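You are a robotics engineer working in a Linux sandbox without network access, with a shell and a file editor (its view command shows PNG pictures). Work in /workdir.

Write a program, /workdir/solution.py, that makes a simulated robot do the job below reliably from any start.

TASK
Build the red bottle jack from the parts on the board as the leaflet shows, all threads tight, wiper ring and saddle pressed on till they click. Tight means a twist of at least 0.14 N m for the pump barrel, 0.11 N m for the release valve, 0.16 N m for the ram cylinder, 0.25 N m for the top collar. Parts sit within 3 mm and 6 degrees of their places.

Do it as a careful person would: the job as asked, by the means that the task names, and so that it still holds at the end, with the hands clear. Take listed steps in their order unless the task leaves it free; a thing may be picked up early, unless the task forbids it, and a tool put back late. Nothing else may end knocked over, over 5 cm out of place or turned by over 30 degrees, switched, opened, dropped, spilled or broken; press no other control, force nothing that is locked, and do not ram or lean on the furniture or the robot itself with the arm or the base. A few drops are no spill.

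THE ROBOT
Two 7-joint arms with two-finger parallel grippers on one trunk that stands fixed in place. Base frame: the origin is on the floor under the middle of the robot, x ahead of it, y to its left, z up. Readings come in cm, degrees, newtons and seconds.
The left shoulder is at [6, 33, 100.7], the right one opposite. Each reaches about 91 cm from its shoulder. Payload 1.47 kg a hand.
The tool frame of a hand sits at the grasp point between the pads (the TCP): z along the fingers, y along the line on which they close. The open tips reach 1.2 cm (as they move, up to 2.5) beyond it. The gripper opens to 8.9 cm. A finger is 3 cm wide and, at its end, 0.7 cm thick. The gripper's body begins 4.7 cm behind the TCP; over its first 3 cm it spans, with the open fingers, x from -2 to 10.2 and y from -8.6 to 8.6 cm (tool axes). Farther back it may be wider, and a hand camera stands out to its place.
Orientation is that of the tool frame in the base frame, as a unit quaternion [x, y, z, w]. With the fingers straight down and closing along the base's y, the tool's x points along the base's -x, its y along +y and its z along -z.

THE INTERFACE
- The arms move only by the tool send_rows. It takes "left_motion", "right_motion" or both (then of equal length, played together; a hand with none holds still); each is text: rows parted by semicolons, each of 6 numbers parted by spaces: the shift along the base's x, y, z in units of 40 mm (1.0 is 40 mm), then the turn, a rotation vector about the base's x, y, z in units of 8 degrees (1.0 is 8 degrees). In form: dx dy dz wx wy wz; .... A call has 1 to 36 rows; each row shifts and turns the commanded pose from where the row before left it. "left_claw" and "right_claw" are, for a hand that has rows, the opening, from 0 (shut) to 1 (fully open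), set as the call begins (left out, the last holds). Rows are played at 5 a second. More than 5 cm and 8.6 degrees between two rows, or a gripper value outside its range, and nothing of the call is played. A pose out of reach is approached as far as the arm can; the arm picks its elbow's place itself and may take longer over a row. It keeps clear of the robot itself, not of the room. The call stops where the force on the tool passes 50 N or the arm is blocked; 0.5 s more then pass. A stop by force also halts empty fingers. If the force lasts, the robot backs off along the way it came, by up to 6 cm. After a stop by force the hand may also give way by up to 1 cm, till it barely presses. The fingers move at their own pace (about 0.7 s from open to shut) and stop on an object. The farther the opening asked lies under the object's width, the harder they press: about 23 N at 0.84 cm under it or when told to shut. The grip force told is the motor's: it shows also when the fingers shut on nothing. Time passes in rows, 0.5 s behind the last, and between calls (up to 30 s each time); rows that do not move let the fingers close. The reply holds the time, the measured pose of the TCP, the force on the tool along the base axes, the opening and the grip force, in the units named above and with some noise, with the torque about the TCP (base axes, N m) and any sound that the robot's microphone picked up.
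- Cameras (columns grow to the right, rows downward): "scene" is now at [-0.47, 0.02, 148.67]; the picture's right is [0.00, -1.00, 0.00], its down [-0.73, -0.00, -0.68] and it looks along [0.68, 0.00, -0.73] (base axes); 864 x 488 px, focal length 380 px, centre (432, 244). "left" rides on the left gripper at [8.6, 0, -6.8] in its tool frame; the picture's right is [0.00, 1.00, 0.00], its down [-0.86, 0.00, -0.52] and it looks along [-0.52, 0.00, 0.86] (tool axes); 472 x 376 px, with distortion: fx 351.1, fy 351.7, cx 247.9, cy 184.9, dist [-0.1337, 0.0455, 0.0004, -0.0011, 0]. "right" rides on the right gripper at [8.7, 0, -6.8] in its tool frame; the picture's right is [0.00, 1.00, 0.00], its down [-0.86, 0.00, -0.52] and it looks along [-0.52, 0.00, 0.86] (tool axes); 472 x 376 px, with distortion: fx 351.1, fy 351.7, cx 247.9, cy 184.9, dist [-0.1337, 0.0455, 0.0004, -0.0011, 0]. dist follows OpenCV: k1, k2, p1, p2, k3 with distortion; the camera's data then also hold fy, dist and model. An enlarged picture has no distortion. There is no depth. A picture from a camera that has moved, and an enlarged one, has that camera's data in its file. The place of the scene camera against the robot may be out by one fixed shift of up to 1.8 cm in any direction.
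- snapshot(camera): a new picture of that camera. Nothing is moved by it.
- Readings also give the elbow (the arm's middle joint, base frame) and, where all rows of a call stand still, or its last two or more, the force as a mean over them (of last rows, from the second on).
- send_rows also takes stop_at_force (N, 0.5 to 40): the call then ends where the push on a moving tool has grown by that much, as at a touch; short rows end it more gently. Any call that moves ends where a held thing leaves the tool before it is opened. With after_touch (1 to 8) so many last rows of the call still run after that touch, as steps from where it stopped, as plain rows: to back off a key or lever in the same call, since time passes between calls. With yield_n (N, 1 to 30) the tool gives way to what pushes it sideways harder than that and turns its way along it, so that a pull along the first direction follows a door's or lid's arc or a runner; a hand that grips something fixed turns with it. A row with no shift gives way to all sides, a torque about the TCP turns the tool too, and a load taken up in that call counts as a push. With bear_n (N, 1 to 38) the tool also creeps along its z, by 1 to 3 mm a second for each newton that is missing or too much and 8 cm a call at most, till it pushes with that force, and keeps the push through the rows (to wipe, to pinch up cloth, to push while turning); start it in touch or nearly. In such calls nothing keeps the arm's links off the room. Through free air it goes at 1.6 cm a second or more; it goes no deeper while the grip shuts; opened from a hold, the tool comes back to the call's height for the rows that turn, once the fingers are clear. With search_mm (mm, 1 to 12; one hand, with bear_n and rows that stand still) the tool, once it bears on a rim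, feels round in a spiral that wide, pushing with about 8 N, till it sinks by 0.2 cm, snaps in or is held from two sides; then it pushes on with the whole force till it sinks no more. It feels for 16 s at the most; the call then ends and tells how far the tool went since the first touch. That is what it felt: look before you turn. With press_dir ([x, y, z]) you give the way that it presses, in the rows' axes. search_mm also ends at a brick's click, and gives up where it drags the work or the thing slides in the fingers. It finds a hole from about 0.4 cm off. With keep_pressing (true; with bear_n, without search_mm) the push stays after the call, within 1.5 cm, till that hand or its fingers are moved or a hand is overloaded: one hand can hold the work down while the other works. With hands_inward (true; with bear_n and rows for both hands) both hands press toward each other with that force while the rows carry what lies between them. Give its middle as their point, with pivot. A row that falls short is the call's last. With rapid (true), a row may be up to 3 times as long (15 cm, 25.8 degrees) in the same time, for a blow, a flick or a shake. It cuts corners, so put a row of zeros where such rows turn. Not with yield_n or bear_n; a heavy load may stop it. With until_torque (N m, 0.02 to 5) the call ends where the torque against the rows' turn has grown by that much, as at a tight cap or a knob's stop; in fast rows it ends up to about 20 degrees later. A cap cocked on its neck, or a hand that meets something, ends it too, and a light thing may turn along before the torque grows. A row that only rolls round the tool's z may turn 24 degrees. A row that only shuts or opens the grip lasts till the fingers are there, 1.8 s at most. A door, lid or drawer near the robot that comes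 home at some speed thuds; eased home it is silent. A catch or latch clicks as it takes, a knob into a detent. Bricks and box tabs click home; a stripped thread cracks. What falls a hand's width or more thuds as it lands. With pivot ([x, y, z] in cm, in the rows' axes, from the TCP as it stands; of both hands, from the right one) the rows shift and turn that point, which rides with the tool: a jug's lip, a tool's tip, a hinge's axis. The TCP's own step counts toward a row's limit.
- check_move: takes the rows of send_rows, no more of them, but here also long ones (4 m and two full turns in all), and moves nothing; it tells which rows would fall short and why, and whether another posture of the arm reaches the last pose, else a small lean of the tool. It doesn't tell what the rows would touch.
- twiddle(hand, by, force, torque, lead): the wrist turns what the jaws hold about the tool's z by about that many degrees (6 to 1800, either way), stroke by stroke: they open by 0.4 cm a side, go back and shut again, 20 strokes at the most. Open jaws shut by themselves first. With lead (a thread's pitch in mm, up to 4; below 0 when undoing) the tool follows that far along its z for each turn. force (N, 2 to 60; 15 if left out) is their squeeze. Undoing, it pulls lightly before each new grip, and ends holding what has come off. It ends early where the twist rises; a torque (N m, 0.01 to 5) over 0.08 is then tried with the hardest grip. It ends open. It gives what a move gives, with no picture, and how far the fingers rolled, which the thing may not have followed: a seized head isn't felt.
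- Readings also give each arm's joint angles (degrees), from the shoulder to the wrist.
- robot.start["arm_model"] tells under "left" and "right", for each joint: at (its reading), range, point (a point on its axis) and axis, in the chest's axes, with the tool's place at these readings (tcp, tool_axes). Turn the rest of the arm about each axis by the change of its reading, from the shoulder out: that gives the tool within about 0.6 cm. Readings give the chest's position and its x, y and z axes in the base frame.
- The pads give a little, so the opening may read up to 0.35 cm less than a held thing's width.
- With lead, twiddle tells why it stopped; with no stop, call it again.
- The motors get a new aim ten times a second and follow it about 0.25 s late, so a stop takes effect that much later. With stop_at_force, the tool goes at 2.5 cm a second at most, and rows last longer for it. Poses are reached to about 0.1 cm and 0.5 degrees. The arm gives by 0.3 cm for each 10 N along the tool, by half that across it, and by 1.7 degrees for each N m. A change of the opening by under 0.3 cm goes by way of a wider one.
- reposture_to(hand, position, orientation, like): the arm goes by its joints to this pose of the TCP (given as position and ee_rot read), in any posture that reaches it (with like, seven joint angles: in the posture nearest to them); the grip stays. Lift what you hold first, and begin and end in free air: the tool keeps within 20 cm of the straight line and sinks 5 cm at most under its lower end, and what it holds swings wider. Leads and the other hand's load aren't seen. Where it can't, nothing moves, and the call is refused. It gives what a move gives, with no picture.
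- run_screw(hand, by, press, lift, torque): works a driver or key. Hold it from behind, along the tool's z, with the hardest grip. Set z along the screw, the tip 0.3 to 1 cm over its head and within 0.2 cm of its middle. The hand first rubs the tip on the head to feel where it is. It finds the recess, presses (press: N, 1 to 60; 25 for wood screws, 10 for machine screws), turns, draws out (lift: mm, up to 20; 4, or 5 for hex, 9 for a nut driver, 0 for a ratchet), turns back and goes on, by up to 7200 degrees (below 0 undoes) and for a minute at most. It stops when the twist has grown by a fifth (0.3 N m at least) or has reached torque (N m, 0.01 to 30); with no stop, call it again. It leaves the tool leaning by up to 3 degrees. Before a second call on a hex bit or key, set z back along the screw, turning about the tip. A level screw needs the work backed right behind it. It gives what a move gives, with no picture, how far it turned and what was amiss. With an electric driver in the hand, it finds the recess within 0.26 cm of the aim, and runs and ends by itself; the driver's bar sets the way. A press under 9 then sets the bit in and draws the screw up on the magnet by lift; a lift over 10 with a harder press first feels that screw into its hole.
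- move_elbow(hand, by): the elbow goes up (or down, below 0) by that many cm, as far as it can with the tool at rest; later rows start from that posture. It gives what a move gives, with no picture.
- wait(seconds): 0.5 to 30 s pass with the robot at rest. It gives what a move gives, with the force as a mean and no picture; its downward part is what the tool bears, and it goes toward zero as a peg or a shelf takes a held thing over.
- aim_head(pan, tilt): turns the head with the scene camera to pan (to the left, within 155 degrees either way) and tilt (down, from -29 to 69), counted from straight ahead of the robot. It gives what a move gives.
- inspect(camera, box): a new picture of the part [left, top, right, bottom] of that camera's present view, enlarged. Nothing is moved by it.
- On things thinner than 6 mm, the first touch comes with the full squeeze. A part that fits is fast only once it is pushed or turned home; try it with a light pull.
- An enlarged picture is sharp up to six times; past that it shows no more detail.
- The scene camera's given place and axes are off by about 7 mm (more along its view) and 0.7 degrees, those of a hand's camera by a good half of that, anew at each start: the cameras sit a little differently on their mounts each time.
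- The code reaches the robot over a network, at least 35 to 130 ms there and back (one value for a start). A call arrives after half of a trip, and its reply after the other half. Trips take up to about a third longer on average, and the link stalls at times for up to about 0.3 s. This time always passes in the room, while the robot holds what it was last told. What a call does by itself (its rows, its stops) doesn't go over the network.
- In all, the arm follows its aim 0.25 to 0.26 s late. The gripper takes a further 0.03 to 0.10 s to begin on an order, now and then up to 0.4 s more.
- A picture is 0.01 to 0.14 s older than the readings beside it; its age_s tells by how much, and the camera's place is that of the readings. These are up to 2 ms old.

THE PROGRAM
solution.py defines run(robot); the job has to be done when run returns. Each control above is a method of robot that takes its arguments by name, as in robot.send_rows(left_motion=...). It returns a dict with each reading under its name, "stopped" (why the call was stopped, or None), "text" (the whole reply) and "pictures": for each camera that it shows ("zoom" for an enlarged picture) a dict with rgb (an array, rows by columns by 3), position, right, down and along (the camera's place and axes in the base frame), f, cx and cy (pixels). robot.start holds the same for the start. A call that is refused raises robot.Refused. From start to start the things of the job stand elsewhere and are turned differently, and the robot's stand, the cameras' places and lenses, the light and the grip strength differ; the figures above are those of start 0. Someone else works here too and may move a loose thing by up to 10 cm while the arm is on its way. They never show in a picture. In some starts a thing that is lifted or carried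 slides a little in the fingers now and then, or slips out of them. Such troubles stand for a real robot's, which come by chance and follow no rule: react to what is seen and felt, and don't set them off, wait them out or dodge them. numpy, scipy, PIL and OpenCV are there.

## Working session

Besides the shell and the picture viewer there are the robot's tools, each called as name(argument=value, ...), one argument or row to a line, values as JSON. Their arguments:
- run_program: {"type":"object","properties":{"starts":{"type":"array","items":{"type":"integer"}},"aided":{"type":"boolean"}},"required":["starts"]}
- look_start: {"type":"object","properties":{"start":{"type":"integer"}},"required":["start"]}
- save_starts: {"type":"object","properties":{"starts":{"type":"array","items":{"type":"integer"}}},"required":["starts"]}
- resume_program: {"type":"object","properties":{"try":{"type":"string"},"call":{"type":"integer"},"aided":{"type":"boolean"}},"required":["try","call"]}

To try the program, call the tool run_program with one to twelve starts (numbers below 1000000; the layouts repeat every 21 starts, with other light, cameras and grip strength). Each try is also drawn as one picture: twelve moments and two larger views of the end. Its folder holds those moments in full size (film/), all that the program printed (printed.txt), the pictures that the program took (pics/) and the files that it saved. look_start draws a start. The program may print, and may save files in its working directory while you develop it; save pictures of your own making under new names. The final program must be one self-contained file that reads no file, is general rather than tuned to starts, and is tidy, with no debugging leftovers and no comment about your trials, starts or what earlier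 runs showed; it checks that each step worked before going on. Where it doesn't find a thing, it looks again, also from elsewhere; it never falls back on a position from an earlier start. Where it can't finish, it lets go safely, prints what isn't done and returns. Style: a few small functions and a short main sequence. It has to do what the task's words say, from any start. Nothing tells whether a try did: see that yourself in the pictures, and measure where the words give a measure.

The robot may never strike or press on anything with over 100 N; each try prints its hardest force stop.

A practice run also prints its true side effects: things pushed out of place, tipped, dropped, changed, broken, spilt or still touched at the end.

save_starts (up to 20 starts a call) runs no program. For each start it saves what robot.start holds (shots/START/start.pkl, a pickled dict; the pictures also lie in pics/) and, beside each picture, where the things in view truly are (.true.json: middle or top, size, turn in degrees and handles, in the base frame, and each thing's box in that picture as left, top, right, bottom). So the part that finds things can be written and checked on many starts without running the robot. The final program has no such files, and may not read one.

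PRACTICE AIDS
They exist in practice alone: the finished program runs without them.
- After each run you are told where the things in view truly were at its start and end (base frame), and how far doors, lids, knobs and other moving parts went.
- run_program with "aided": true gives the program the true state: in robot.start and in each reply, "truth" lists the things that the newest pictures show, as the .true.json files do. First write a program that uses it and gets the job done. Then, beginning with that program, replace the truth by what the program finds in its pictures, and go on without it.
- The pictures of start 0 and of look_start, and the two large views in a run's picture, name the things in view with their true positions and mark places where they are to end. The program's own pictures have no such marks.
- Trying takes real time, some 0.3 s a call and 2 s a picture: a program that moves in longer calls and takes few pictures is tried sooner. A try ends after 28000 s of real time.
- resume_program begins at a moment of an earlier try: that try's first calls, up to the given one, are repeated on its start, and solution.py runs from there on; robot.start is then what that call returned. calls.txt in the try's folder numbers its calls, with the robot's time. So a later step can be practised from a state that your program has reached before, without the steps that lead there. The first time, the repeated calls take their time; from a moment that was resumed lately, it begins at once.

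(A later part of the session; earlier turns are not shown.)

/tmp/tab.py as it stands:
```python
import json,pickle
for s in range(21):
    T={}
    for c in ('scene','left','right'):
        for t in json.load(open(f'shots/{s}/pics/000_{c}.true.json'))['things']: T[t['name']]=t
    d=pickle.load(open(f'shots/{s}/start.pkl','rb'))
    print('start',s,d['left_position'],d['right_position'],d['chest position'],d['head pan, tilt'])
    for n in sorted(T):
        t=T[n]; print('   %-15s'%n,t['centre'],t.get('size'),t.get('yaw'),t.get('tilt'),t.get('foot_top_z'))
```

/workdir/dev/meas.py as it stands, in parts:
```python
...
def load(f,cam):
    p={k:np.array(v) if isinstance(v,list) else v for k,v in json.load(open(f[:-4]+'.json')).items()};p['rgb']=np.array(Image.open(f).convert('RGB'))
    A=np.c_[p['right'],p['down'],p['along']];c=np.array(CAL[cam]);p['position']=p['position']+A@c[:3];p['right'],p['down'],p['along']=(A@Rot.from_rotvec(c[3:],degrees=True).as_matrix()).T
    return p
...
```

```bash
cd /workdir && ls -la . dev dev/src runs && cat dev/src/a_base.py
```

```text
.:
total 48
drwxr-xr-x  7 agent agent  4096 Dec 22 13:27 .
drwxr-xr-x 22 root  root   4096 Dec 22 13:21 ..
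drwxr-xr-x  3 agent agent  4096 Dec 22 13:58 dev
drwxr-xr-x  2 agent agent  4096 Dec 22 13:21 pics
drwxr-xr-x 11 agent agent  4096 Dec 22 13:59 runs
drwxr-xr-x 23 agent agent  4096 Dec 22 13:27 shots
-rw-r--r--  1 agent agent 18189 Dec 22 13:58 solution.py
drwxr-xr-x  3 agent agent  4096 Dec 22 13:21 start0

dev:
total 40
drwxr-xr-x 3 agent agent 4096 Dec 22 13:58 .
drwxr-xr-x 7 agent agent 4096 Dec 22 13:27 ..
-rw-r--r-- 1 agent agent 3451 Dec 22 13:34 ba0.py
-rw-r--r-- 1 agent agent 2868 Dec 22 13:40 lib0.py
-rw-r--r-- 1 agent agent 2514 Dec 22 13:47 lib1.py
-rw-r--r-- 1 agent agent 3893 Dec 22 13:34 meas.py
-rw-r--r-- 1 agent agent  527 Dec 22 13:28 mont.py
drwxr-xr-x 2 agent agent 4096 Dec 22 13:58 src
-rw-r--r-- 1 agent agent 1430 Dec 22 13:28 tab.py

dev/src:
total 32
drwxr-xr-x 2 agent agent 4096 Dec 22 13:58 .
drwxr-xr-x 3 agent agent 4096 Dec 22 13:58 ..
-rw-r--r-- 1 agent agent 3327 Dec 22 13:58 a_base.py
-rw-r--r-- 1 agent agent 6548 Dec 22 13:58 c_arm.py
-rw-r--r-- 1 agent agent 5862 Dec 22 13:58 d_view.py
-rw-r--r-- 1 agent agent  217 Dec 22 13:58 z_dev.py

runs:
total 44
drwxr-xr-x 11 agent agent 4096 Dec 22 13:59 .
drwxr-xr-x  7 agent agent 4096 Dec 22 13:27 ..
drwxr-xr-x  4 agent agent 4096 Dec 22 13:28 003_start0
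drwxr-xr-x  4 agent agent 4096 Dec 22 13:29 004_start0
drwxr-xr-x  4 agent agent 4096 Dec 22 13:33 005_start0
drwxr-xr-x  4 agent agent 4096 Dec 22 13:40 006_start11
drwxr-xr-x  4 agent agent 4096 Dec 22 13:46 007_start11
drwxr-xr-x  4 agent agent 4096 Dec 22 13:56 008_start11
drwxr-xr-x  4 agent agent 4096 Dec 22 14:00 009_start10
drwxr-xr-x  4 agent agent 4096 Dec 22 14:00 009_start18
drwxr-xr-x  4 agent agent 4096 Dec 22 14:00 009_start6
"""Build the red bottle jack as its leaflet shows.

Lengths are in cm and angles in degrees. Poses are 4x4 matrices in the board frame: its origin is on
the board's top under the middle of the jack's base, x points to the back, y to the left and z up.
A part's own frame has its origin at its foot and z along its axis.
"""
import itertools
from collections import namedtuple

import cv2
import numpy as np
from scipy import ndimage, optimize
from scipy.spatial.transform import Rotation


class Trouble(Exception):
    """Something did not go as planned."""


# ---------------------------------------------------------------- geometry

UP = np.array([0.0, 0.0, 1.0])


def shift(x, y=0.0, z=0.0):
    xyz = np.stack(np.broadcast_arrays(x, y, z), -1)
    pose = np.tile(np.eye(4), xyz.shape[:-1] + (1, 1))
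    pose[..., :3, 3] = xyz
    return pose


def turn(x=0.0, y=0.0, z=0.0):
    vector = np.stack(np.broadcast_arrays(x, y, z), -1)
    pose = np.tile(np.eye(4), vector.shape[:-1] + (1, 1))
    matrix = Rotation.from_rotvec(vector.reshape(-1, 3), degrees=True).as_matrix()
    pose[..., :3, :3] = matrix.reshape(vector.shape + (3,))
    return pose


def inverse(pose):
    return np.linalg.inv(pose)


def carry(pose, points):
    """Points (n, 3) of a frame, as seen from outside; pose may be a stack of poses."""
    return np.asarray(points, float) @ np.swapaxes(pose[..., :3, :3], -1, -2) + pose[..., None, :3, 3]


def length(vectors):
    return np.sqrt(np.einsum('...i,...i', vectors, vectors))


def unit(vectors):
    return vectors / (length(vectors)[..., None] + 1e-9)


def wrap(angle):
    return (angle + 180) % 360 - 180


def heading(vector):
    return np.degrees(np.arctan2(vector[..., 1], vector[..., 0]))


def angle_between(a, b):
    return np.degrees(np.arccos(np.clip((unit(a) * unit(b)).sum(-1), -1, 1)))


def rotation_vector(pose):
    return Rotation.from_matrix(pose[..., :3, :3]).as_rotvec(degrees=True)


def lean_to(axis):
    """The shortest rotation vector that takes the vertical to this axis."""
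    return unit(np.cross(UP, axis) + [1e-6, 0, 0]) * angle_between(UP, axis)[..., None]


def raised(pose, height):
    return shift(0, 0, height) @ pose


def grid(*values):
    return [a.ravel() for a in np.meshgrid(*values, indexing='ij')]


Solid = namedtuple('Solid', 'into half radius')


def block(x, y, z, radius=0.0, frame=np.eye(4)):
    """A box over the ranges x, y, z, widened sideways by radius (a cylinder if x and y are points)."""
    low, high = np.array([x, y, z], float).T
    return Solid(inverse(frame @ shift(*(low + high) / 2)), (high - low) / 2, radius)


def distance(solids, points, far=12.0):
    """The signed distance from each point to the nearest solid, as far as it is under `far`."""
    flat = points.reshape(-1, 3).astype('f4')
    nearest = np.full(len(flat), far, 'f4')
    for into, half, radius in solids:
        x, y, z = np.abs(into[:3, :3].astype('f4') @ flat.T + into[:3, 3:].astype('f4')) - half.astype('f4')[:, None]
        side = np.sqrt(np.maximum(x, 0) ** 2 + np.maximum(y, 0) ** 2) + np.minimum(np.maximum(x, y), 0) - float(radius)
        gap = np.sqrt(np.maximum(side, 0) ** 2 + np.maximum(z, 0) ** 2) + np.minimum(np.maximum(side, z), 0)
        np.minimum(nearest, gap, out=nearest)
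    return nearest.reshape(points.shape[:-1])
```

```bash
cd /workdir && cat dev/src/c_arm.py dev/src/d_view.py dev/src/z_dev.py
```

```text
# ---------------------------------------------------------------- the arms

FINGERS_DOWN = turn(x=180)
OPEN = 8.9
LENS, LENS_AXIS = np.array([8.66, 0, -6.8]), np.array([-0.5168, 0, 0.8561])
UPPER_ARM, FOREARM, WRIST_OFFSET, HAND_LENGTH = 29.8, 35.1, 7.6, 24.7
FULL_STRETCH = 63.7


def tip_reach(opening):
    """How far the finger tips lie beyond the TCP: their linkage swings them forward as they close."""
    return np.sqrt(5.5 ** 2 - (opening / 2 - 0.9) ** 2) - 3.0


def tool_pose(point, lean, roll):
    """The tool at a point, leaning by a level rotation vector, with its camera toward the heading `roll`."""
    return shift(*np.moveaxis(point, -1, 0)) @ turn(*np.moveaxis(lean, -1, 0)) @ turn(z=roll) @ FINGERS_DOWN


class Arm:
    """One arm: its last readings in the board frame, a model of its reach, and checked moves."""

    def __init__(self, robot, name):
        self.robot, self.name = robot, name
        self.side = 1 if name == 'left' else -1
        self.from_robot = np.eye(4)
        self.mount = np.add(robot.start['chest position'], robot.start['arm_model'][name]['point'][0])
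        self.reply = robot.start

    def reading(self, what):
        return np.array(self.reply[f'{self.name}_{what}'], float)

    @property
    def pose(self):
        pose = shift(*self.reading('position'))
        pose[:3, :3] = Rotation.from_quat(self.reading('ee_rot')).as_matrix()
        return self.from_robot @ pose

    @property
    def shoulder(self):
        return carry(self.from_robot, [self.mount])[0]

    @property
    def opening(self):
        return float(self.reading('gripper_width'))

    @property
    def force(self):
        return self.from_robot[:3, :3] @ self.reading('wrist_force')

    def posture(self, poses):
        """Wrist, elbow, stretch, and the last two joints' angles that the arm roughly takes at tool poses."""
        axis = poses[..., :3, 2]
        back = poses[..., :3, 3] - HAND_LENGTH * axis
        elbow = self.shoulder
        for _ in range(2):
            inward = unit(np.cross(axis, np.cross(elbow - back, axis)))
            wrist = back + WRIST_OFFSET * inward
            stretch, line = length(wrist - self.shoulder), unit(wrist - self.shoulder)
            along = np.clip((UPPER_ARM ** 2 - FOREARM ** 2 + stretch ** 2) / (2 * stretch), -UPPER_ARM, UPPER_ARM)
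            across = unit(np.cross(UP, line))
            out = 0.94 * np.cross(line, across) + 0.34 * self.side * across
            elbow = self.shoulder + along[..., None] * line + (np.sqrt(UPPER_ARM ** 2 - along ** 2) - 7)[..., None] * out
        roll = np.degrees(np.arctan2(-(inward * poses[..., :3, 1]).sum(-1), -(inward * poses[..., :3, 0]).sum(-1)))
        return wrist, elbow, stretch, angle_between(wrist - elbow, axis), roll

    def strain(self, poses):
        """Zero for easy poses, rising toward the arm's limits, and infinite beyond them."""
        _, _, stretch, bend, roll = self.posture(poses)
        excess = np.stack([(stretch - 61) / (FULL_STRETCH - 61), (28 - stretch) / 8, (np.abs(roll) - 135) / 28,
                           (45 - bend) / 27, (bend - 135) / 20]).clip(0)
        return np.where(excess.max(0) > 1, np.inf, (excess ** 2).sum(0))

    def coordinates(self, pose):
        """Position, lean and roll of a pose; the roll is counted the way the last joint can turn."""
        lean = lean_to(-pose[:3, 2])
        roll = heading((turn(*-lean) @ pose)[:3, 0])
        middle = heading(pose[:3, 3] - self.shoulder) + self.posture(pose)[4]
        return np.r_[pose[:3, 3], lean, middle + wrap(roll - middle)]

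    def path(self, stops, step=3.0, swing=7.5):
        """Closely spaced poses through the stops."""
        poses = [stops[0][None]]
        for a, b in itertools.pairwise(map(self.coordinates, stops)):
            d = b - a
            count = int(max(length(d[:3]) / step, 1.05 * np.hypot(length(d[3:6]), d[6]) / swing)) + 1
            while True:
                c = np.linspace(a, b, count + 1)
                leg = tool_pose(c[:, :3], c[:, 3:6], c[:, 6])
                if length(rotation_vector(leg[1:] @ inverse(leg[:-1]))).max() <= swing:
                    break
                count += 1
            poses.append(leg[1:])
        return np.concatenate(poses)

    def rows(self, poses):
        """The steps between poses, in the robot's axes and the rows' units."""
        poses = inverse(self.from_robot) @ poses
        return np.c_[np.diff(poses[:, :3, 3], axis=0) / 4, rotation_vector(poses[1:] @ inverse(poses[:-1])) / 8]

    def motion(self, rows):
        return {f'{self.name}_motion': ';'.join(' '.join(f'{v:.4f}' for v in row) for row in rows)}

    def send(self, rows, opening=None, **options):
        if opening is not None:
            options[f'{self.name}_claw'] = float(np.clip(opening / OPEN, 0, 1))
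        self.reply = self.robot.send_rows(**self.motion(rows), **options)
        return self.reply['stopped']

    def rest(self, rows=1, opening=None, **options):
        return self.send(np.zeros((rows, 6)), opening, **options)

    def can_follow(self, stops):
        for step, swing in ((10, 25), (20, 45), (40, 80)):
            rows = self.rows(self.path([self.pose, *stops], step, swing))
            if len(rows) <= 36:
                break
        try:
            return 'every row is in reach' in self.robot.check_move(**self.motion(rows))['text']
        except self.robot.Refused:
            return False

    def go(self, *stops, step=3.0, opening=None, **options):
        rows = self.rows(self.path([self.pose, *stops], step))
        for first in range(0, len(rows), 36):
            stopped = self.send(rows[first:first + 36], opening, **options)
            if stopped or 'out of reach' in self.reply['text']:
                raise Trouble(f'the {self.name} arm did not get there ({stopped or "out of reach"})')

    def settle(self, goal, point=(0, 0, 2.5), within=0.05):
        """Correct what the joints' friction leaves over, till a point of the tool is where it should be."""
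        for _ in range(6):
            if length(carry(goal, [point]) - carry(self.pose, [point]))[0] < within:
                return
            self.go(goal)

    def parking_pose(self, work):
        """Beside the robot, out of the other arm's way and out of the head's view of the work."""
        direction = heading(work - self.shoulder) + 72 * self.side
        frame = shift(*self.shoulder) @ turn(z=direction)
        return tool_pose(carry(frame, [[31, 0, 19]])[0], np.zeros(3), direction - 90 * self.side)


# ---------------------------------------------------------------- pictures

def sample(image, pixels):
    """The image's values at pixel coordinates (..., 2), interpolated."""
    flat = pixels.reshape(-1, 2).astype('f4')
    padded = np.resize(flat, (-(-max(len(flat), 1) // 1024), 1024, 2))
    values = cv2.remap(image, padded, None, cv2.INTER_LINEAR, borderMode=cv2.BORDER_REPLICATE)
    return values.reshape((-1,) + image.shape[2:])[:len(flat)].reshape(pixels.shape[:-1] + image.shape[2:])


class View:
    """A picture without lens distortion, and the pose of the camera that took it."""

    def __init__(self, camera, picture):
        self.camera = camera
        self.focal = np.array([picture['f'], picture.get('fy', picture['f'])])
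        self.centre = np.array([picture['cx'], picture['cy']]) - 0.5
        self.rgb = np.ascontiguousarray(picture['rgb'])
        if 'dist' in picture:
            matrix = np.vstack([np.c_[np.diag(self.focal), self.centre], UP])
            self.rgb = cv2.undistort(self.rgb, matrix, np.array(picture['dist'], float))
        self.given = np.eye(4)
        self.given[:3] = np.transpose([picture[key] for key in ('right', 'down', 'along', 'position')])
        self.pose = self.given

    @property
    def eye(self):
        return self.pose[:3, 3]

    def pixels(self, points):
        local = (points - self.eye) @ self.pose[:3, :3]
        return local[..., :2] / np.maximum(local[..., 2:], 0.1) * self.focal + self.centre

    def local_rays(self, pixels):
        flat = (pixels - self.centre) / self.focal
        return unit(np.concatenate([flat, np.ones_like(flat[..., :1])], -1))

    def rays(self, pixels):
        return self.local_rays(pixels) @ self.pose[:3, :3].T


def find_board(view):
    """The board's rough pose from one picture: a red base with a grey ring, on a yellow board."""
    red, green, blue = np.moveaxis(np.log(view.rgb.astype('f4') + 12), -1, 0)
    is_red = (red - green > 0.55) & (green - blue < 0.3)
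    yellow = np.clip((green - blue - 0.22) * 6, -1, 1) * (red - green < 0.45)
    maps = cv2.GaussianBlur(np.dstack([is_red * 2 - 1, yellow]).astype('f4'), (0, 0), 1.2)
    x, y = grid(np.arange(-17.25, 10), np.arange(-31.5, 32))
    on_base, by_base = (abs(x) < 3.5) & (abs(y) < 6.6), (abs(x) < 6.5) & (abs(y) < 9.5)
    on_ring, on_board = abs(np.hypot(x, y) - 1.95) < 0.4, (abs(x + 3.5) < 10) & (abs(y) < 28)
    points = np.c_[x, y, 2.0 * on_base + 1.3 * on_ring]
    weights = np.c_[np.where(on_base & ~on_ring, 4, -2 * by_base), np.where(on_board, 1, -1.5) * ~by_base]

    def poses(ray, depth, yaw):
        return shift(*np.moveaxis(view.eye + np.multiply.outer(depth, ray) - 2 * UP, -1, 0)) @ turn(z=yaw)

    def score(pose):
        return (sample(maps, view.pixels(carry(pose, points))) * weights).sum((-1, -2)) / np.abs(weights).sum()

    _, _, stats, middles = cv2.connectedComponentsWithStats(is_red.astype('u1'))
    guesses = []
    for area, middle in zip(stats[1:, cv2.CC_STAT_AREA], middles[1:]):
        depth = view.focal[0] * np.sqrt(75 / area)
        if 40 < depth < 180:
            guesses.extend(poses(view.rays(middle), *grid(depth * np.arange(0.7, 1.4, 0.06), np.arange(0, 360, 7.5))))
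    if not guesses:
        return None
    best = guesses[np.argmax([score(pose) for pose in guesses])]
    found = optimize.minimize(lambda v: -score(best @ shift(*v[:3]) @ turn(z=v[3])), np.zeros(4), method='Nelder-Mead',
                              options={'initial_simplex': 2 * np.eye(5, 4)})
    trace('board score', -found.fun)  # DEV
    return best @ shift(*found.x[:3]) @ turn(z=found.x[3]) if -found.fun > 0.45 else None


def calibrate(views):
    """How each camera truly sits on its mount: the rays to features seen twice have to meet."""
    sift = cv2.SIFT_create(nfeatures=1200, contrastThreshold=0.015, enable_precise_upscale=True)
    found = [sift.detectAndCompute(cv2.cvtColor(view.rgb, cv2.COLOR_RGB2GRAY), None) for view in views]
    rays = [view.local_rays(cv2.KeyPoint_convert(points)) for view, (points, _) in zip(views, found)]
    matches = [(i, j, rays[i][best.queryIdx], rays[j][best.trainIdx])
               for i, j in itertools.combinations(range(len(views)), 2) if length(views[i].eye - views[j].eye) > 3
               for best, second in cv2.BFMatcher().knnMatch(found[i][1], found[j][1], k=2)
               if best.distance < 0.75 * second.distance]
    first, second, first_rays, second_rays = map(np.array, zip(*matches))
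    cameras, which = np.unique([view.camera for view in views], return_inverse=True)
    poses = np.array([view.pose for view in views])

    def mounts(values):
        values = values.reshape(-1, 6).T
        return shift(*values[:3]) @ turn(*values[3:])

    def misses(values, chosen=slice(None)):
        true = poses @ mounts(values)[which]
        one, two = true[first[chosen]], true[second[chosen]]
        a = np.einsum('nij,nj->ni', one[:, :3, :3], first_rays[chosen])
        b = np.einsum('nij,nj->ni', two[:, :3, :3], second_rays[chosen])
        between, normal = two[:, :3, 3] - one[:, :3, 3], np.cross(a, b)
        miss = (between * normal).sum(1) / np.hypot(length(np.cross(between, a)), length(np.cross(between, b)))
        depth = (np.cross(between, b) * normal).sum(1) / (length(normal) ** 2 + 1e-12)
        return 350 * miss, one[:, 2, 3] + depth * a[:, 2]

    values = np.zeros(6 * len(cameras))
    for limit in (16, 6, 2, 1):
        miss, height = misses(values)
        good = (np.abs(miss) < limit) & (np.abs(height - 4) < 13)
        values = optimize.least_squares(lambda v: np.r_[misses(v, good)[0], np.tile(0.05 * v, 60)], values,
                                        loss='cauchy', f_scale=limit / 4).x
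    trace('calibration', good.sum(), len(good), misses(values, good)[0].std(), values)  # DEV
    return dict(zip(cameras, mounts(values)))


import pickle, time  # DEV
np.set_printoptions(suppress=True, precision=2, linewidth=200)  # DEV
def trace(*a): print(*[round(float(v), 2) if isinstance(v, (float, np.floating)) else v for v in a], flush=True)  # DEV
```

```bash
cd /workdir && sed -n '/^def trace/,$p' solution.py; cat dev/tab.py; cat dev/mont.py
```

```text
def trace(*a): print(*[round(float(v), 2) if isinstance(v, (float, np.floating)) else v for v in a], flush=True)  # DEV
SURVEY=((-6,24,-110,0),(6,22,-40,12),(-6,22,10,25),(2,20,80,12),(-8,6,140,0),(2,2,50,20),(-6,2,-20,28),(0,0,-100,8))
def run(robot):
    t0=time.time()
    arms=[Arm(robot,n) for n in('left','right')]
    v=View('scene',robot.start['pictures']['scene']); ahead=v.eye+90*v.pose[:3,2]
    for a in arms:
        a.go(raised(a.pose,max(0,119-a.pose[2,3])),a.parking_pose(ahead)); trace(a.pose[:3,3],a.reading('joint angles'),a.posture(a.pose)[2:])
    v0=View('scene',robot.snapshot(camera='scene')['pictures']['scene'])
    B=find_board(v0); trace(B[:3,3],heading(B[:3,0]),time.time()-t0)
    d=carry(B,[[-2,0,0]])[0]-v0.eye
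    robot.aim_head(pan=float(heading(d)),tilt=float(angle_between(d,UP)-90))
    views=[];log=[]
    def shot(cam,box=None):
        r=robot.snapshot(camera=cam) if box is None else robot.inspect(camera=cam,box=[int(x) for x in box])
        p=list(r['pictures'].values())[0];log.append((cam,p))
        v=View(cam,p);v.pose=inverse(B)@v.given;views.append(v);return v
    w=shot('scene')
    for y in(20,0,-20):
        q=w.pixels(np.transpose(grid([-18,14],[y-17,y+17],[-1.4,4])));shot('scene',np.r_[q.min(0).clip(0),np.minimum(q.max(0),[864,488])])
    for a in arms:a.from_robot=inverse(B)
    able=[a for a in arms if length(a.shoulder[:2])<84]
    kin=[]
    for side in(1,-1):
        a=max(able,key=lambda a:a.side*side)
        for x,y,roll,least in SURVEY:
            t=np.array([x,y*side,0.]);b=heading(t-a.shoulder)
            for lean in range(least,60,3):
                T=tool_pose(t,carry(turn(z=b),[[0,-lean,0]])[0],b+roll*side)
                dist=35
                while True:
                    G=T@shift(*-(LENS+dist*LENS_AXIS))
                    if G[2,3]>(29 if G[1,3]>19 and G[0,3]>-22 else 21):break
                    dist+=1
                if a.posture(G)[2]<61.5:break
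            if not a.can_follow([G]): trace('skip',x,y,roll,lean,a.posture(G)[2:]);continue
            a.go(G);a.rest(1);shot(a.name)
            trace(a.name,lean,dist,G[:3,3],a.reading('joint angles')[3:],np.array(a.posture(a.pose)[2:]))
        a.go(a.parking_pose(np.zeros(3)))
    t1=time.time();calibrate(views);trace(time.time()-t1,time.time()-t0)
    pickle.dump((B,log),open('survey.pkl','wb'))
import json,pickle,numpy as np
R={}
for s in range(21):
    T={}
    for c in ('scene','left','right'):
        for t in json.load(open(f'shots/{s}/pics/000_{c}.true.json'))['things']: T[t['name']]=t
    R[s]=T
for s in R:
    if 'jack board' not in R[s]:
        c=np.array(R[s]['wiper ring']['centre'])+[5.8,-4.5,0]; R[s]['jack board']={'centre':c.tolist(),'yaw':None}
print('board',[ (s,R[s]['jack board']['centre'][:2],R[s]['jack board']['yaw']) for s in R])
names=sorted(set(n for s in R for n in R[s]))
print(names)
for n in ['check valve','pump barrel','pump plunger','ram cylinder','oil tank','top collar','saddle']:
    print(n)
    o=[]
    for s in R:
        b=np.array(R[s]['jack board']['centre'])+[3.5,0,0]
        t=R[s].get(n)
        if t is None: o.append(f'{s}:?'); continue
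        c=np.array(t['centre'])
        o.append('%d:(%.0f,%.0f,%.1f%s)'%(s,c[0]-b[0],c[1]-b[1],c[2],' T%d'%t['tilt'] if t['tilt'] else ''))
    print('  ',' '.join(o))
for n in ['ram','tank seal','wiper ring','release valve','jack base']:
    print(n,set((tuple(np.round(np.array(R[s][n]['centre'])-np.array(R[s]['jack board']['centre'])*[1,1,0]-[3.5,0,0],1).tolist()),R[s][n]['yaw'],R[s][n]['tilt']) for s in R if n in R[s]))
for s in R:
    d=pickle.load(open(f'shots/{s}/start.pkl','rb'))
    print(s,d['left_position'],d['right_position'],d['left_ee_rot'],d['right_ee_rot'],d['left_joint angles'][-1],d['right_joint angles'][-1])
import sys
from PIL import Image
def mont(files,out,cols=2,scale=1.0):
    ims=[Image.open(f).convert('RGB') for f in files]
    if scale!=1: ims=[i.resize((int(i.width*scale),int(i.height*scale)),Image.LANCZOS) for i in ims]
    w=max(i.width for i in ims);h=max(i.height for i in ims)
    W=Image.new('RGB',(w*cols,h*((len(ims)+cols-1)//cols)))
    for k,i in enumerate(ims): W.paste(i,(w*(k%cols),h*(k//cols)))
    W.save(out)
if __name__=='__main__':
    mont(sys.argv[3:],'/tmp/m.png',int(sys.argv[1]),float(sys.argv[2]))
```

```bash
cd /workdir && python dev/tab.py | cut -c1-900 | head -24; python - <<'E'
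import json
d=json.load(open('shots/16/pics/000_scene.true.json'))
print(d.keys())
for t in d['things']: print(json.dumps(t))
E
ls runs/009_start6/pics | head -50; cat dev/lib1.py
```

```text
board [(0, [53.5, 4.0], -90.0), (1, [58.5, -1.0], -90.0), (2, [58.5, 9.0], -90.0), (3, [63.5, -11.0], -90.0), (4, [63.5, -11.0], -90.0), (5, [53.5, 4.0], -90.0), (6, [63.5, -1.0], -90.0), (7, [58.5, 9.0], -90.0), (8, [58.5, -6.0], -90.0), (9, [63.5, 4.0], -90.0), (10, [58.5, 4.0], -90.0), (11, [53.5, -1.0], -90.0), (12, [63.5, 4.0], -90.0), (13, [58.5, 4.0], -90.0), (14, [58.5, -11.0], -90.0), (15, [58.5, 4.0], None), (16, [63.5, -11.0], None), (17, [58.5, -1.0], -90.0), (18, [45.6, 51.3], -45.0), (19, [63.5, 4.0], -90.0), (20, [63.5, 9.0], -90.0)]
['check valve', 'jack base', 'jack board', 'jack leaflet', 'oil tank', 'pump barrel', 'pump plunger', 'ram', 'ram cylinder', 'release valve', 'saddle', 'stone cover', 'tank seal', 'tool drawer', 'top collar', 'vice jaw', 'vice screw bar', 'wiper ring']
check valve
   0:(-3,-13,88.3) 1:(-15,14,86.9) 2:(9,-15,86.7 T90) 3:(-4,14,88.3) 4:(-15,-13,86.9) 5:(-15,12,86.7 T90) 6:(-9,-0,88.3) 7:(8,-26,86.9) 8:(-5,-20,88.3) 9:(-15,6,86.7 T90) 10:(-7,-31,86.9) 11:(-15,17,86.9) 12:(-10,0,88.3) 13:(8,-4,86.8 T90) 14:(-4,-10,88.3) 15:(-16,-3,86.9) 16:(-16,12,86.7 T90) 17:(9,-27,86.9) 18:(-10,7,88.3) 19:(4,-27,88.3) 20:(-2,-27,88.3)
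pump barrel
   0:(6,-12,89.7) 1:(0,-31,88.3) 2:(-12,-24,89.7) 3:(-7,-8,89.7) 4:(-8,-7,89.7) 5:(5,-14,89.7) 6:(-15,-31,88.3) 7:(-15,-20,88.3) 8:(-3,-32,87.1 T93) 9:(10,-7,88.3) 10:(-12,-9,89.7) 11:(-15,4,88.3) 12:(-1,-32,87.1 T92) 13:(-2,10,89.7) 14:(-15,-26,88.3) 15:(-6,-12,89.7) 16:(9,-25,87.1 T93) 17:(-15,-26,88.3) 18:(-3,-10,89.7) 19:(-8,-27,89.7) 20:(-13,-10,89.7)
pump plunger
   0:(-15,-17,88.7) 1:(1,-26,90.1) 2:(-14,-11,88.7) 3:(-12,-31,88.7) 4:(10,-13,88.7) 5:(9,-12,88.7) 6:(-16,-14,88.7) 7:(9,-19,86.7 T85) 8:(-4,-11,90.1) 9:(-15,-3,88.7) 10:(-14,-2,88.0 T76) 11:(5,-10,90.1) 12:(-14,-31,86.8 T86) 13:(-12,-30,88.7) 14:(-2,-22,90.1) 15:(-14,-29,88.7) 16:(-7,-5,90.1) 17:(5,-9,90.1) 18:(-2,-17,88.7) 19:(-5,-23,90.1) 20:(-16,-21,88.7)
ram cylinder
   0:(-3,12,93.0) 1:(14,27,91.6) 2:(-13,-5,93.0) 3:(8,34,87.4 T90) 4:(-15,14,91.6) 5:(-3,11,93.0) 6:(-4,27,93.0) 7:(10,19,91.6) 8:(9,23,91.6) 9:(-3,26,93.0) 10:(5,10,93.0) 11:(-3,-14,93.0) 12:(-4,27,93.0) 13:(-15,13,91.6) 14:(-15,6,91.6) 15:(-3,14,93.0) 16:(5,17,93.0) 17:(-8,27,93.0) 18:(-12,-8,91.6) 19:(-15,24,91.6) 20:(5,10,93.0)
oil tank
   0:(0,24,92.2) 1:(-0,25,92.2) 2:(4,22,92.2) 3:(1,22,92.2) 4:(3,24,92.2) 5:(4,23,92.2) 6:(2,23,92.2) 7:(0,26,92.2) 8:(-1,18,92.2) 9:(4,22,92.2) 10:(5,21,92.2) 11:(3,27,92.2) 12:(4,22,92.2) 13:(15,19,88.7 T90) 14:(5,21,92.2) 15:(4,19,92.2) 16:(6,25,92.2) 17:(12,19,88.7 T90) 18:(-5,28,88.7 T90) 19:(14,22,88.7 T90) 20:(5,19,92.2)
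top collar
   0:(-4,-28,88.6) 1:(10,-11,87.2) 2:(-6,-32,88.0 T17) 3:(10,-12,87.2) 4:(-3,-27,88.6) 5:(1,-31,87.2) 6:(4,-29,88.4 T29) 7:(-5,-31,87.2) 8:(5,-23,88.6) 9:(4,-22,88.6) 10:(-2,-32,87.2) 11:(4,-28,88.6) 12:(-3,-20,88.6) 13:(5,-27,88.6) 14:(4,-27,88.6) 15:(7,-28,88.2 T24) 16:(2,-19,88.6) 17:(-0,-29,88.2 T23) 18:(14,-29,88.2 T23) 19:(-8,-13,88.6) 20:(4,-19,88.6)
saddle
   0:(9,-17,87.5 T90) 1:(-16,-8,87.1) 2:(11,-2,87.1) 3:(-4,28,88.5) 4:(6,13,88.5) 5:(10,-3,87.1) 6:(-12,12,88.5) 7:(3,-30,87.1) 8:(9,-5,87.1) 9:(-3,-19,88.5) 10:(-16,18,87.4 T80) 11:(9,-13,87.1) 12:(9,-19,87.1 T53) 13:(-15,-4,87.1 T53) 14:(-12,-6,88.5) 15:(-1,-28,88.5) 16:(-6,33,87.1 T180) 17:(-12,-2,88.5) 18:(21,-23,87.1 T180) 19:(-11,-2,88.5) 20:(-15,20,87.1)
ram {((8.7, -5.9, 94.5), -45.0, 0), ((1.0, -12.8, 94.5), -90.0, 0)}
tank seal {((-8.0, 20.5, 88.9), -90.0, 0), ((-21.2, 11.3, 88.9), -45.0, 0)}
wiper ring {((-10.8, -1.0, 89.0), -45.0, 0), ((-9.3, 4.5, 89.0), -90.0, 0)}
release valve {((-8.5, 12.2, 89.4), -90.0, 0), ((-15.7, 5.1, 89.4), -45.0, 0)}
jack base {((-1.0, 2.4, 89.1), -45.0, 0), ((0.0, 0.0, 89.1), -90.0, 0)}
0 [36.17, 15.0, 116.09] [34.05, -19.28, 122.29] [0.0, 1.0, 0.0, 0.0] [0.0, 1.0, 0.0, 0.0] -137.4 -138.1
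1 [36.33, 14.57, 112.3] [36.66, -13.8, 117.13] [0.0, 1.0, 0.0, 0.0] [0.0, 1.0, 0.0, 0.0] -136.6 -140.3
2 [36.33, 14.59, 121.42] [36.59, -13.9, 114.84] [0.0, 1.0, 0.0, 0.0] [0.0, 1.0, 0.0, 0.0] -143.9 -139.6
dict_keys(['time_s', 'things'])
{"name": "check valve", "centre": [50.8, 1.0, 86.7], "size": [1.5, 1.5, 1.8], "yaw": -90.0, "tilt": 90, "foot_top_z": [85.9, 87.6], "box": [406, 293, 413, 304]}
{"name": "pump plunger", "centre": [60.4, -16.3, 90.1], "size": [1.7, 1.7, 5.4], "yaw": -8.0, "tilt": 0, "foot_top_z": [87.4, 92.8], "box": [484, 238, 493, 260]}
{"name": "tank seal", "centre": [59.0, 9.5, 88.9], "size": [5.6, 5.5, 0.6], "yaw": -90.0, "tilt": 0, "foot_top_z": [88.6, 89.2], "box": [356, 254, 382, 274]}
{"name": "oil tank", "centre": [72.9, 13.7, 92.2], "size": [5.4, 5.3, 9.6], "yaw": -156.0, "tilt": 0, "foot_top_z": [87.4, 97.0], "box": [340, 189, 367, 235]}
{"name": "ram", "centre": [68.0, -23.8, 94.5], "size": [2.2, 2.2, 14.2], "yaw": -90.0, "tilt": 0, "foot_top_z": [87.4, 101.6], "box": [509, 206, 521, 231]}
{"name": "pump barrel", "centre": [76.1, -36.2, 87.1], "size": [2.6, 2.3, 4.6], "yaw": 90.0, "tilt": 93, "foot_top_z": [85.9, 88.4], "box": [547, 203, 561, 218]}
{"name": "release valve", "centre": [58.5, 1.2, 89.4], "size": [3.0, 1.0, 4.1], "yaw": -90.0, "tilt": 0, "foot_top_z": [87.4, 91.5], "box": [400, 254, 414, 266]}
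{"name": "ram cylinder", "centre": [72.2, 5.8, 93.0], "size": [3.0, 3.0, 11.2], "yaw": -126.0, "tilt": 0, "foot_top_z": [87.4, 98.6], "box": [377, 187, 394, 232]}
{"name": "top collar", "centre": [69.3, -29.7, 88.6], "size": [5.6, 5.5, 2.5], "yaw": 87.0, "tilt": 0, "foot_top_z": [87.4, 89.9], "box": [524, 216, 549, 237]}
{"name": "wiper ring", "centre": [57.7, -6.5, 89.0], "size": [3.2, 3.2, 0.9], "yaw": -90.0, "tilt": 0, "foot_top_z": [88.6, 89.5], "box": [436, 258, 451, 271]}
{"name": "saddle", "centre": [61.1, 21.7, 87.1], "size": [3.0, 3.0, 2.3], "yaw": -119.0, "tilt": 180, "foot_top_z": [86.0, 88.3], "box": [308, 260, 323, 274]}
000_left.json
000_left.png
000_right.json
000_right.png
000_scene.json
000_scene.png
004_scene.json
004_scene.png
006_scene.json
006_scene.png
007_zoom.json
007_zoom.png
008_zoom.json
008_zoom.png
009_zoom.json
009_zoom.png
013_left.json
013_left.png
018_left.json
018_left.png
022_left.json
022_left.png
027_left.json
027_left.png
031_left.json
031_left.png
036_left.json
036_left.png
040_left.json
040_left.png
045_left.json
045_left.png
051_right.json
051_right.png
056_right.json
056_right.png
060_right.json
060_right.png
065_right.json
065_right.png
070_right.json
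070_right.png
074_right.json
074_right.png
079_right.json
079_right.png
083_right.json
083_right.png
def tip(w): return 1.2+np.sqrt(5.5**2-(3.5465-(8.89-w)/2)**2)-4.2039
def truth(h,name):
    r=h.robot.snapshot(camera=h.name)
    for t in r['truth']:
        if t['name']==name: print('   TRUE',name,t['centre'][:2],t['yaw'],t['tilt'],round(t['foot_top_z'][0]-87.4,1)); return t
    print('   TRUE none',name)
Z=np.zeros(6)
def brief(h,tag):
    r=h.r;n=h.name
    print(tag,'w',h.w,'F',r[n+'_wrist_force'],'Tz',r[n+'_torque'][2],[e[:130] for e in extra(r)])
def settle(h,p,R):
    for k in range(5):
        h.go(p,R,rest=0 if k else 1)
        if np.linalg.norm(h.p-p)<.05: break
    if np.linalg.norm(h.p-p)>.08: print('   settle',k,np.round(h.p-p,2))
def goyaw(h,p,yaw,**kw):
    n=int(np.ceil(abs(yaw-h.yaw)/150))or 1; p0=h.p.copy();y0=h.yaw
    for k in range(1,n+1): h.go(p0+(np.array(p)-p0)*k/n,rz(y0+(yaw-y0)*k/n)@DOWN,rest=0,**kw)
    h.yaw=yaw
def pick(h,t,yaw,w,depth,safe,off=0,pitch=0):
    R=rz(yaw)@DOWN@ry(pitch)
    p=np.r_[t['centre'][:2],t['foot_top_z'][1]-depth]-R[:,2]*tip(w)+R[:,0]*off
    h.go([*h.p[:2],max(safe,h.p[2])])
    goyaw(h,[*p[:2],safe],yaw,claw=w+1.2); h.go(p+[0,0,3],R); settle(h,p,R)
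    h.rows([Z],claw=0);brief(h,'== shut '+t['name'])
    h.go([*p[:2],safe],R,rest=0);h.rows([Z]*8);brief(h,'lifted')
    return R.T@(p-[*t['centre'][:2],t['foot_top_z'][0]])
def foot(h,d): return (h.p-h.R@d)[2]-87.4
def put(h,xy,z,d,yaw,safe,pitch=0,f=6,search=3):
    R=rz(yaw)@DOWN@ry(pitch); p=np.r_[xy,z+87.4]+R@d
    if pitch==0: goyaw(h,[*p[:2],safe],yaw)
    else: h.go([*p[:2],safe],R)
    h.go(p+[0,0,.8],R,step=1.5); settle(h,p+[0,0,.25],R)
    h.rows([Z]*10,bear_n=f,press_dir=[0,0,-1],**({'search_mm':search} if search else {}));brief(h,'down foot %.2f %s'%(foot(h,d),np.round(h.p-p,2)))
def leave(h,w,name,safe):
    h.rows([Z],claw=w+1);h.go([*h.p[:2],safe],rest=1);truth(h,name)
def screw(h,xy,d,name,w,tq,lead=.15):
    p=h.p.copy();R=h.R.copy();p[:2]=xy;off=0
    for k in range(20):
        z0=h.p[2]
        h.rows([[0,0,0,0,0,-15]]*12,bear_n=6,until_torque=tq);brief(h,'stroke %d foot %.2f q7 %s'%(k,foot(h,d),h.q[-1]))
        if k%3==0:truth(h,name)
        if h.r['stopped']: break
        p[2]=h.p[2]
        h.rows([Z],claw=w+1.2)
        up=2.2 if w<1 else .3
        h.rows([[0,0,up,0,0,0]]+[[0,0,0,0,0,22.5]]*8)
        settle(h,p,R);h.rows([Z],claw=0)
    truth(h,name)
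    for k in range(7):
        h.rows([[0,0,0,0,0,-3*(k>0)]]+[Z]*6);brief(h,'more q7 %s'%h.q[-1])
    truth(h,name)
    h.yaw+=(Rot.from_matrix(h.R@R.T@rz(90)).as_rotvec(degrees=True)[2]-90)
```

View /workdir/start0/pics/000_scene.png

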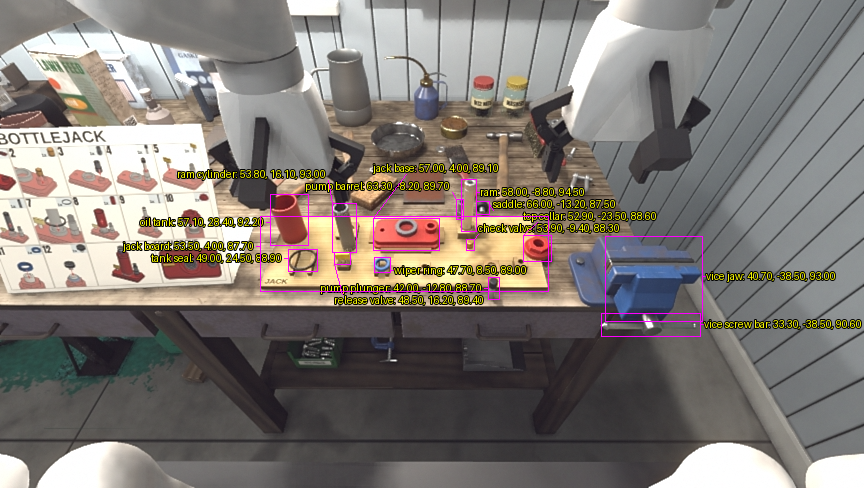

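```bash
cd /workdir && python dev/mont.py 4 0.9 $(ls runs/009_start6/pics/0[1-9]*_left.png runs/009_start6/pics/0[1-9]*_right.png) && cp /tmp/m.png /tmp/m1.png && python dev/mont.py 2 1 runs/009_start6/pics/006_scene.png runs/009_start6/pics/00[789]_zoom.png
```

```text
(no output)
```

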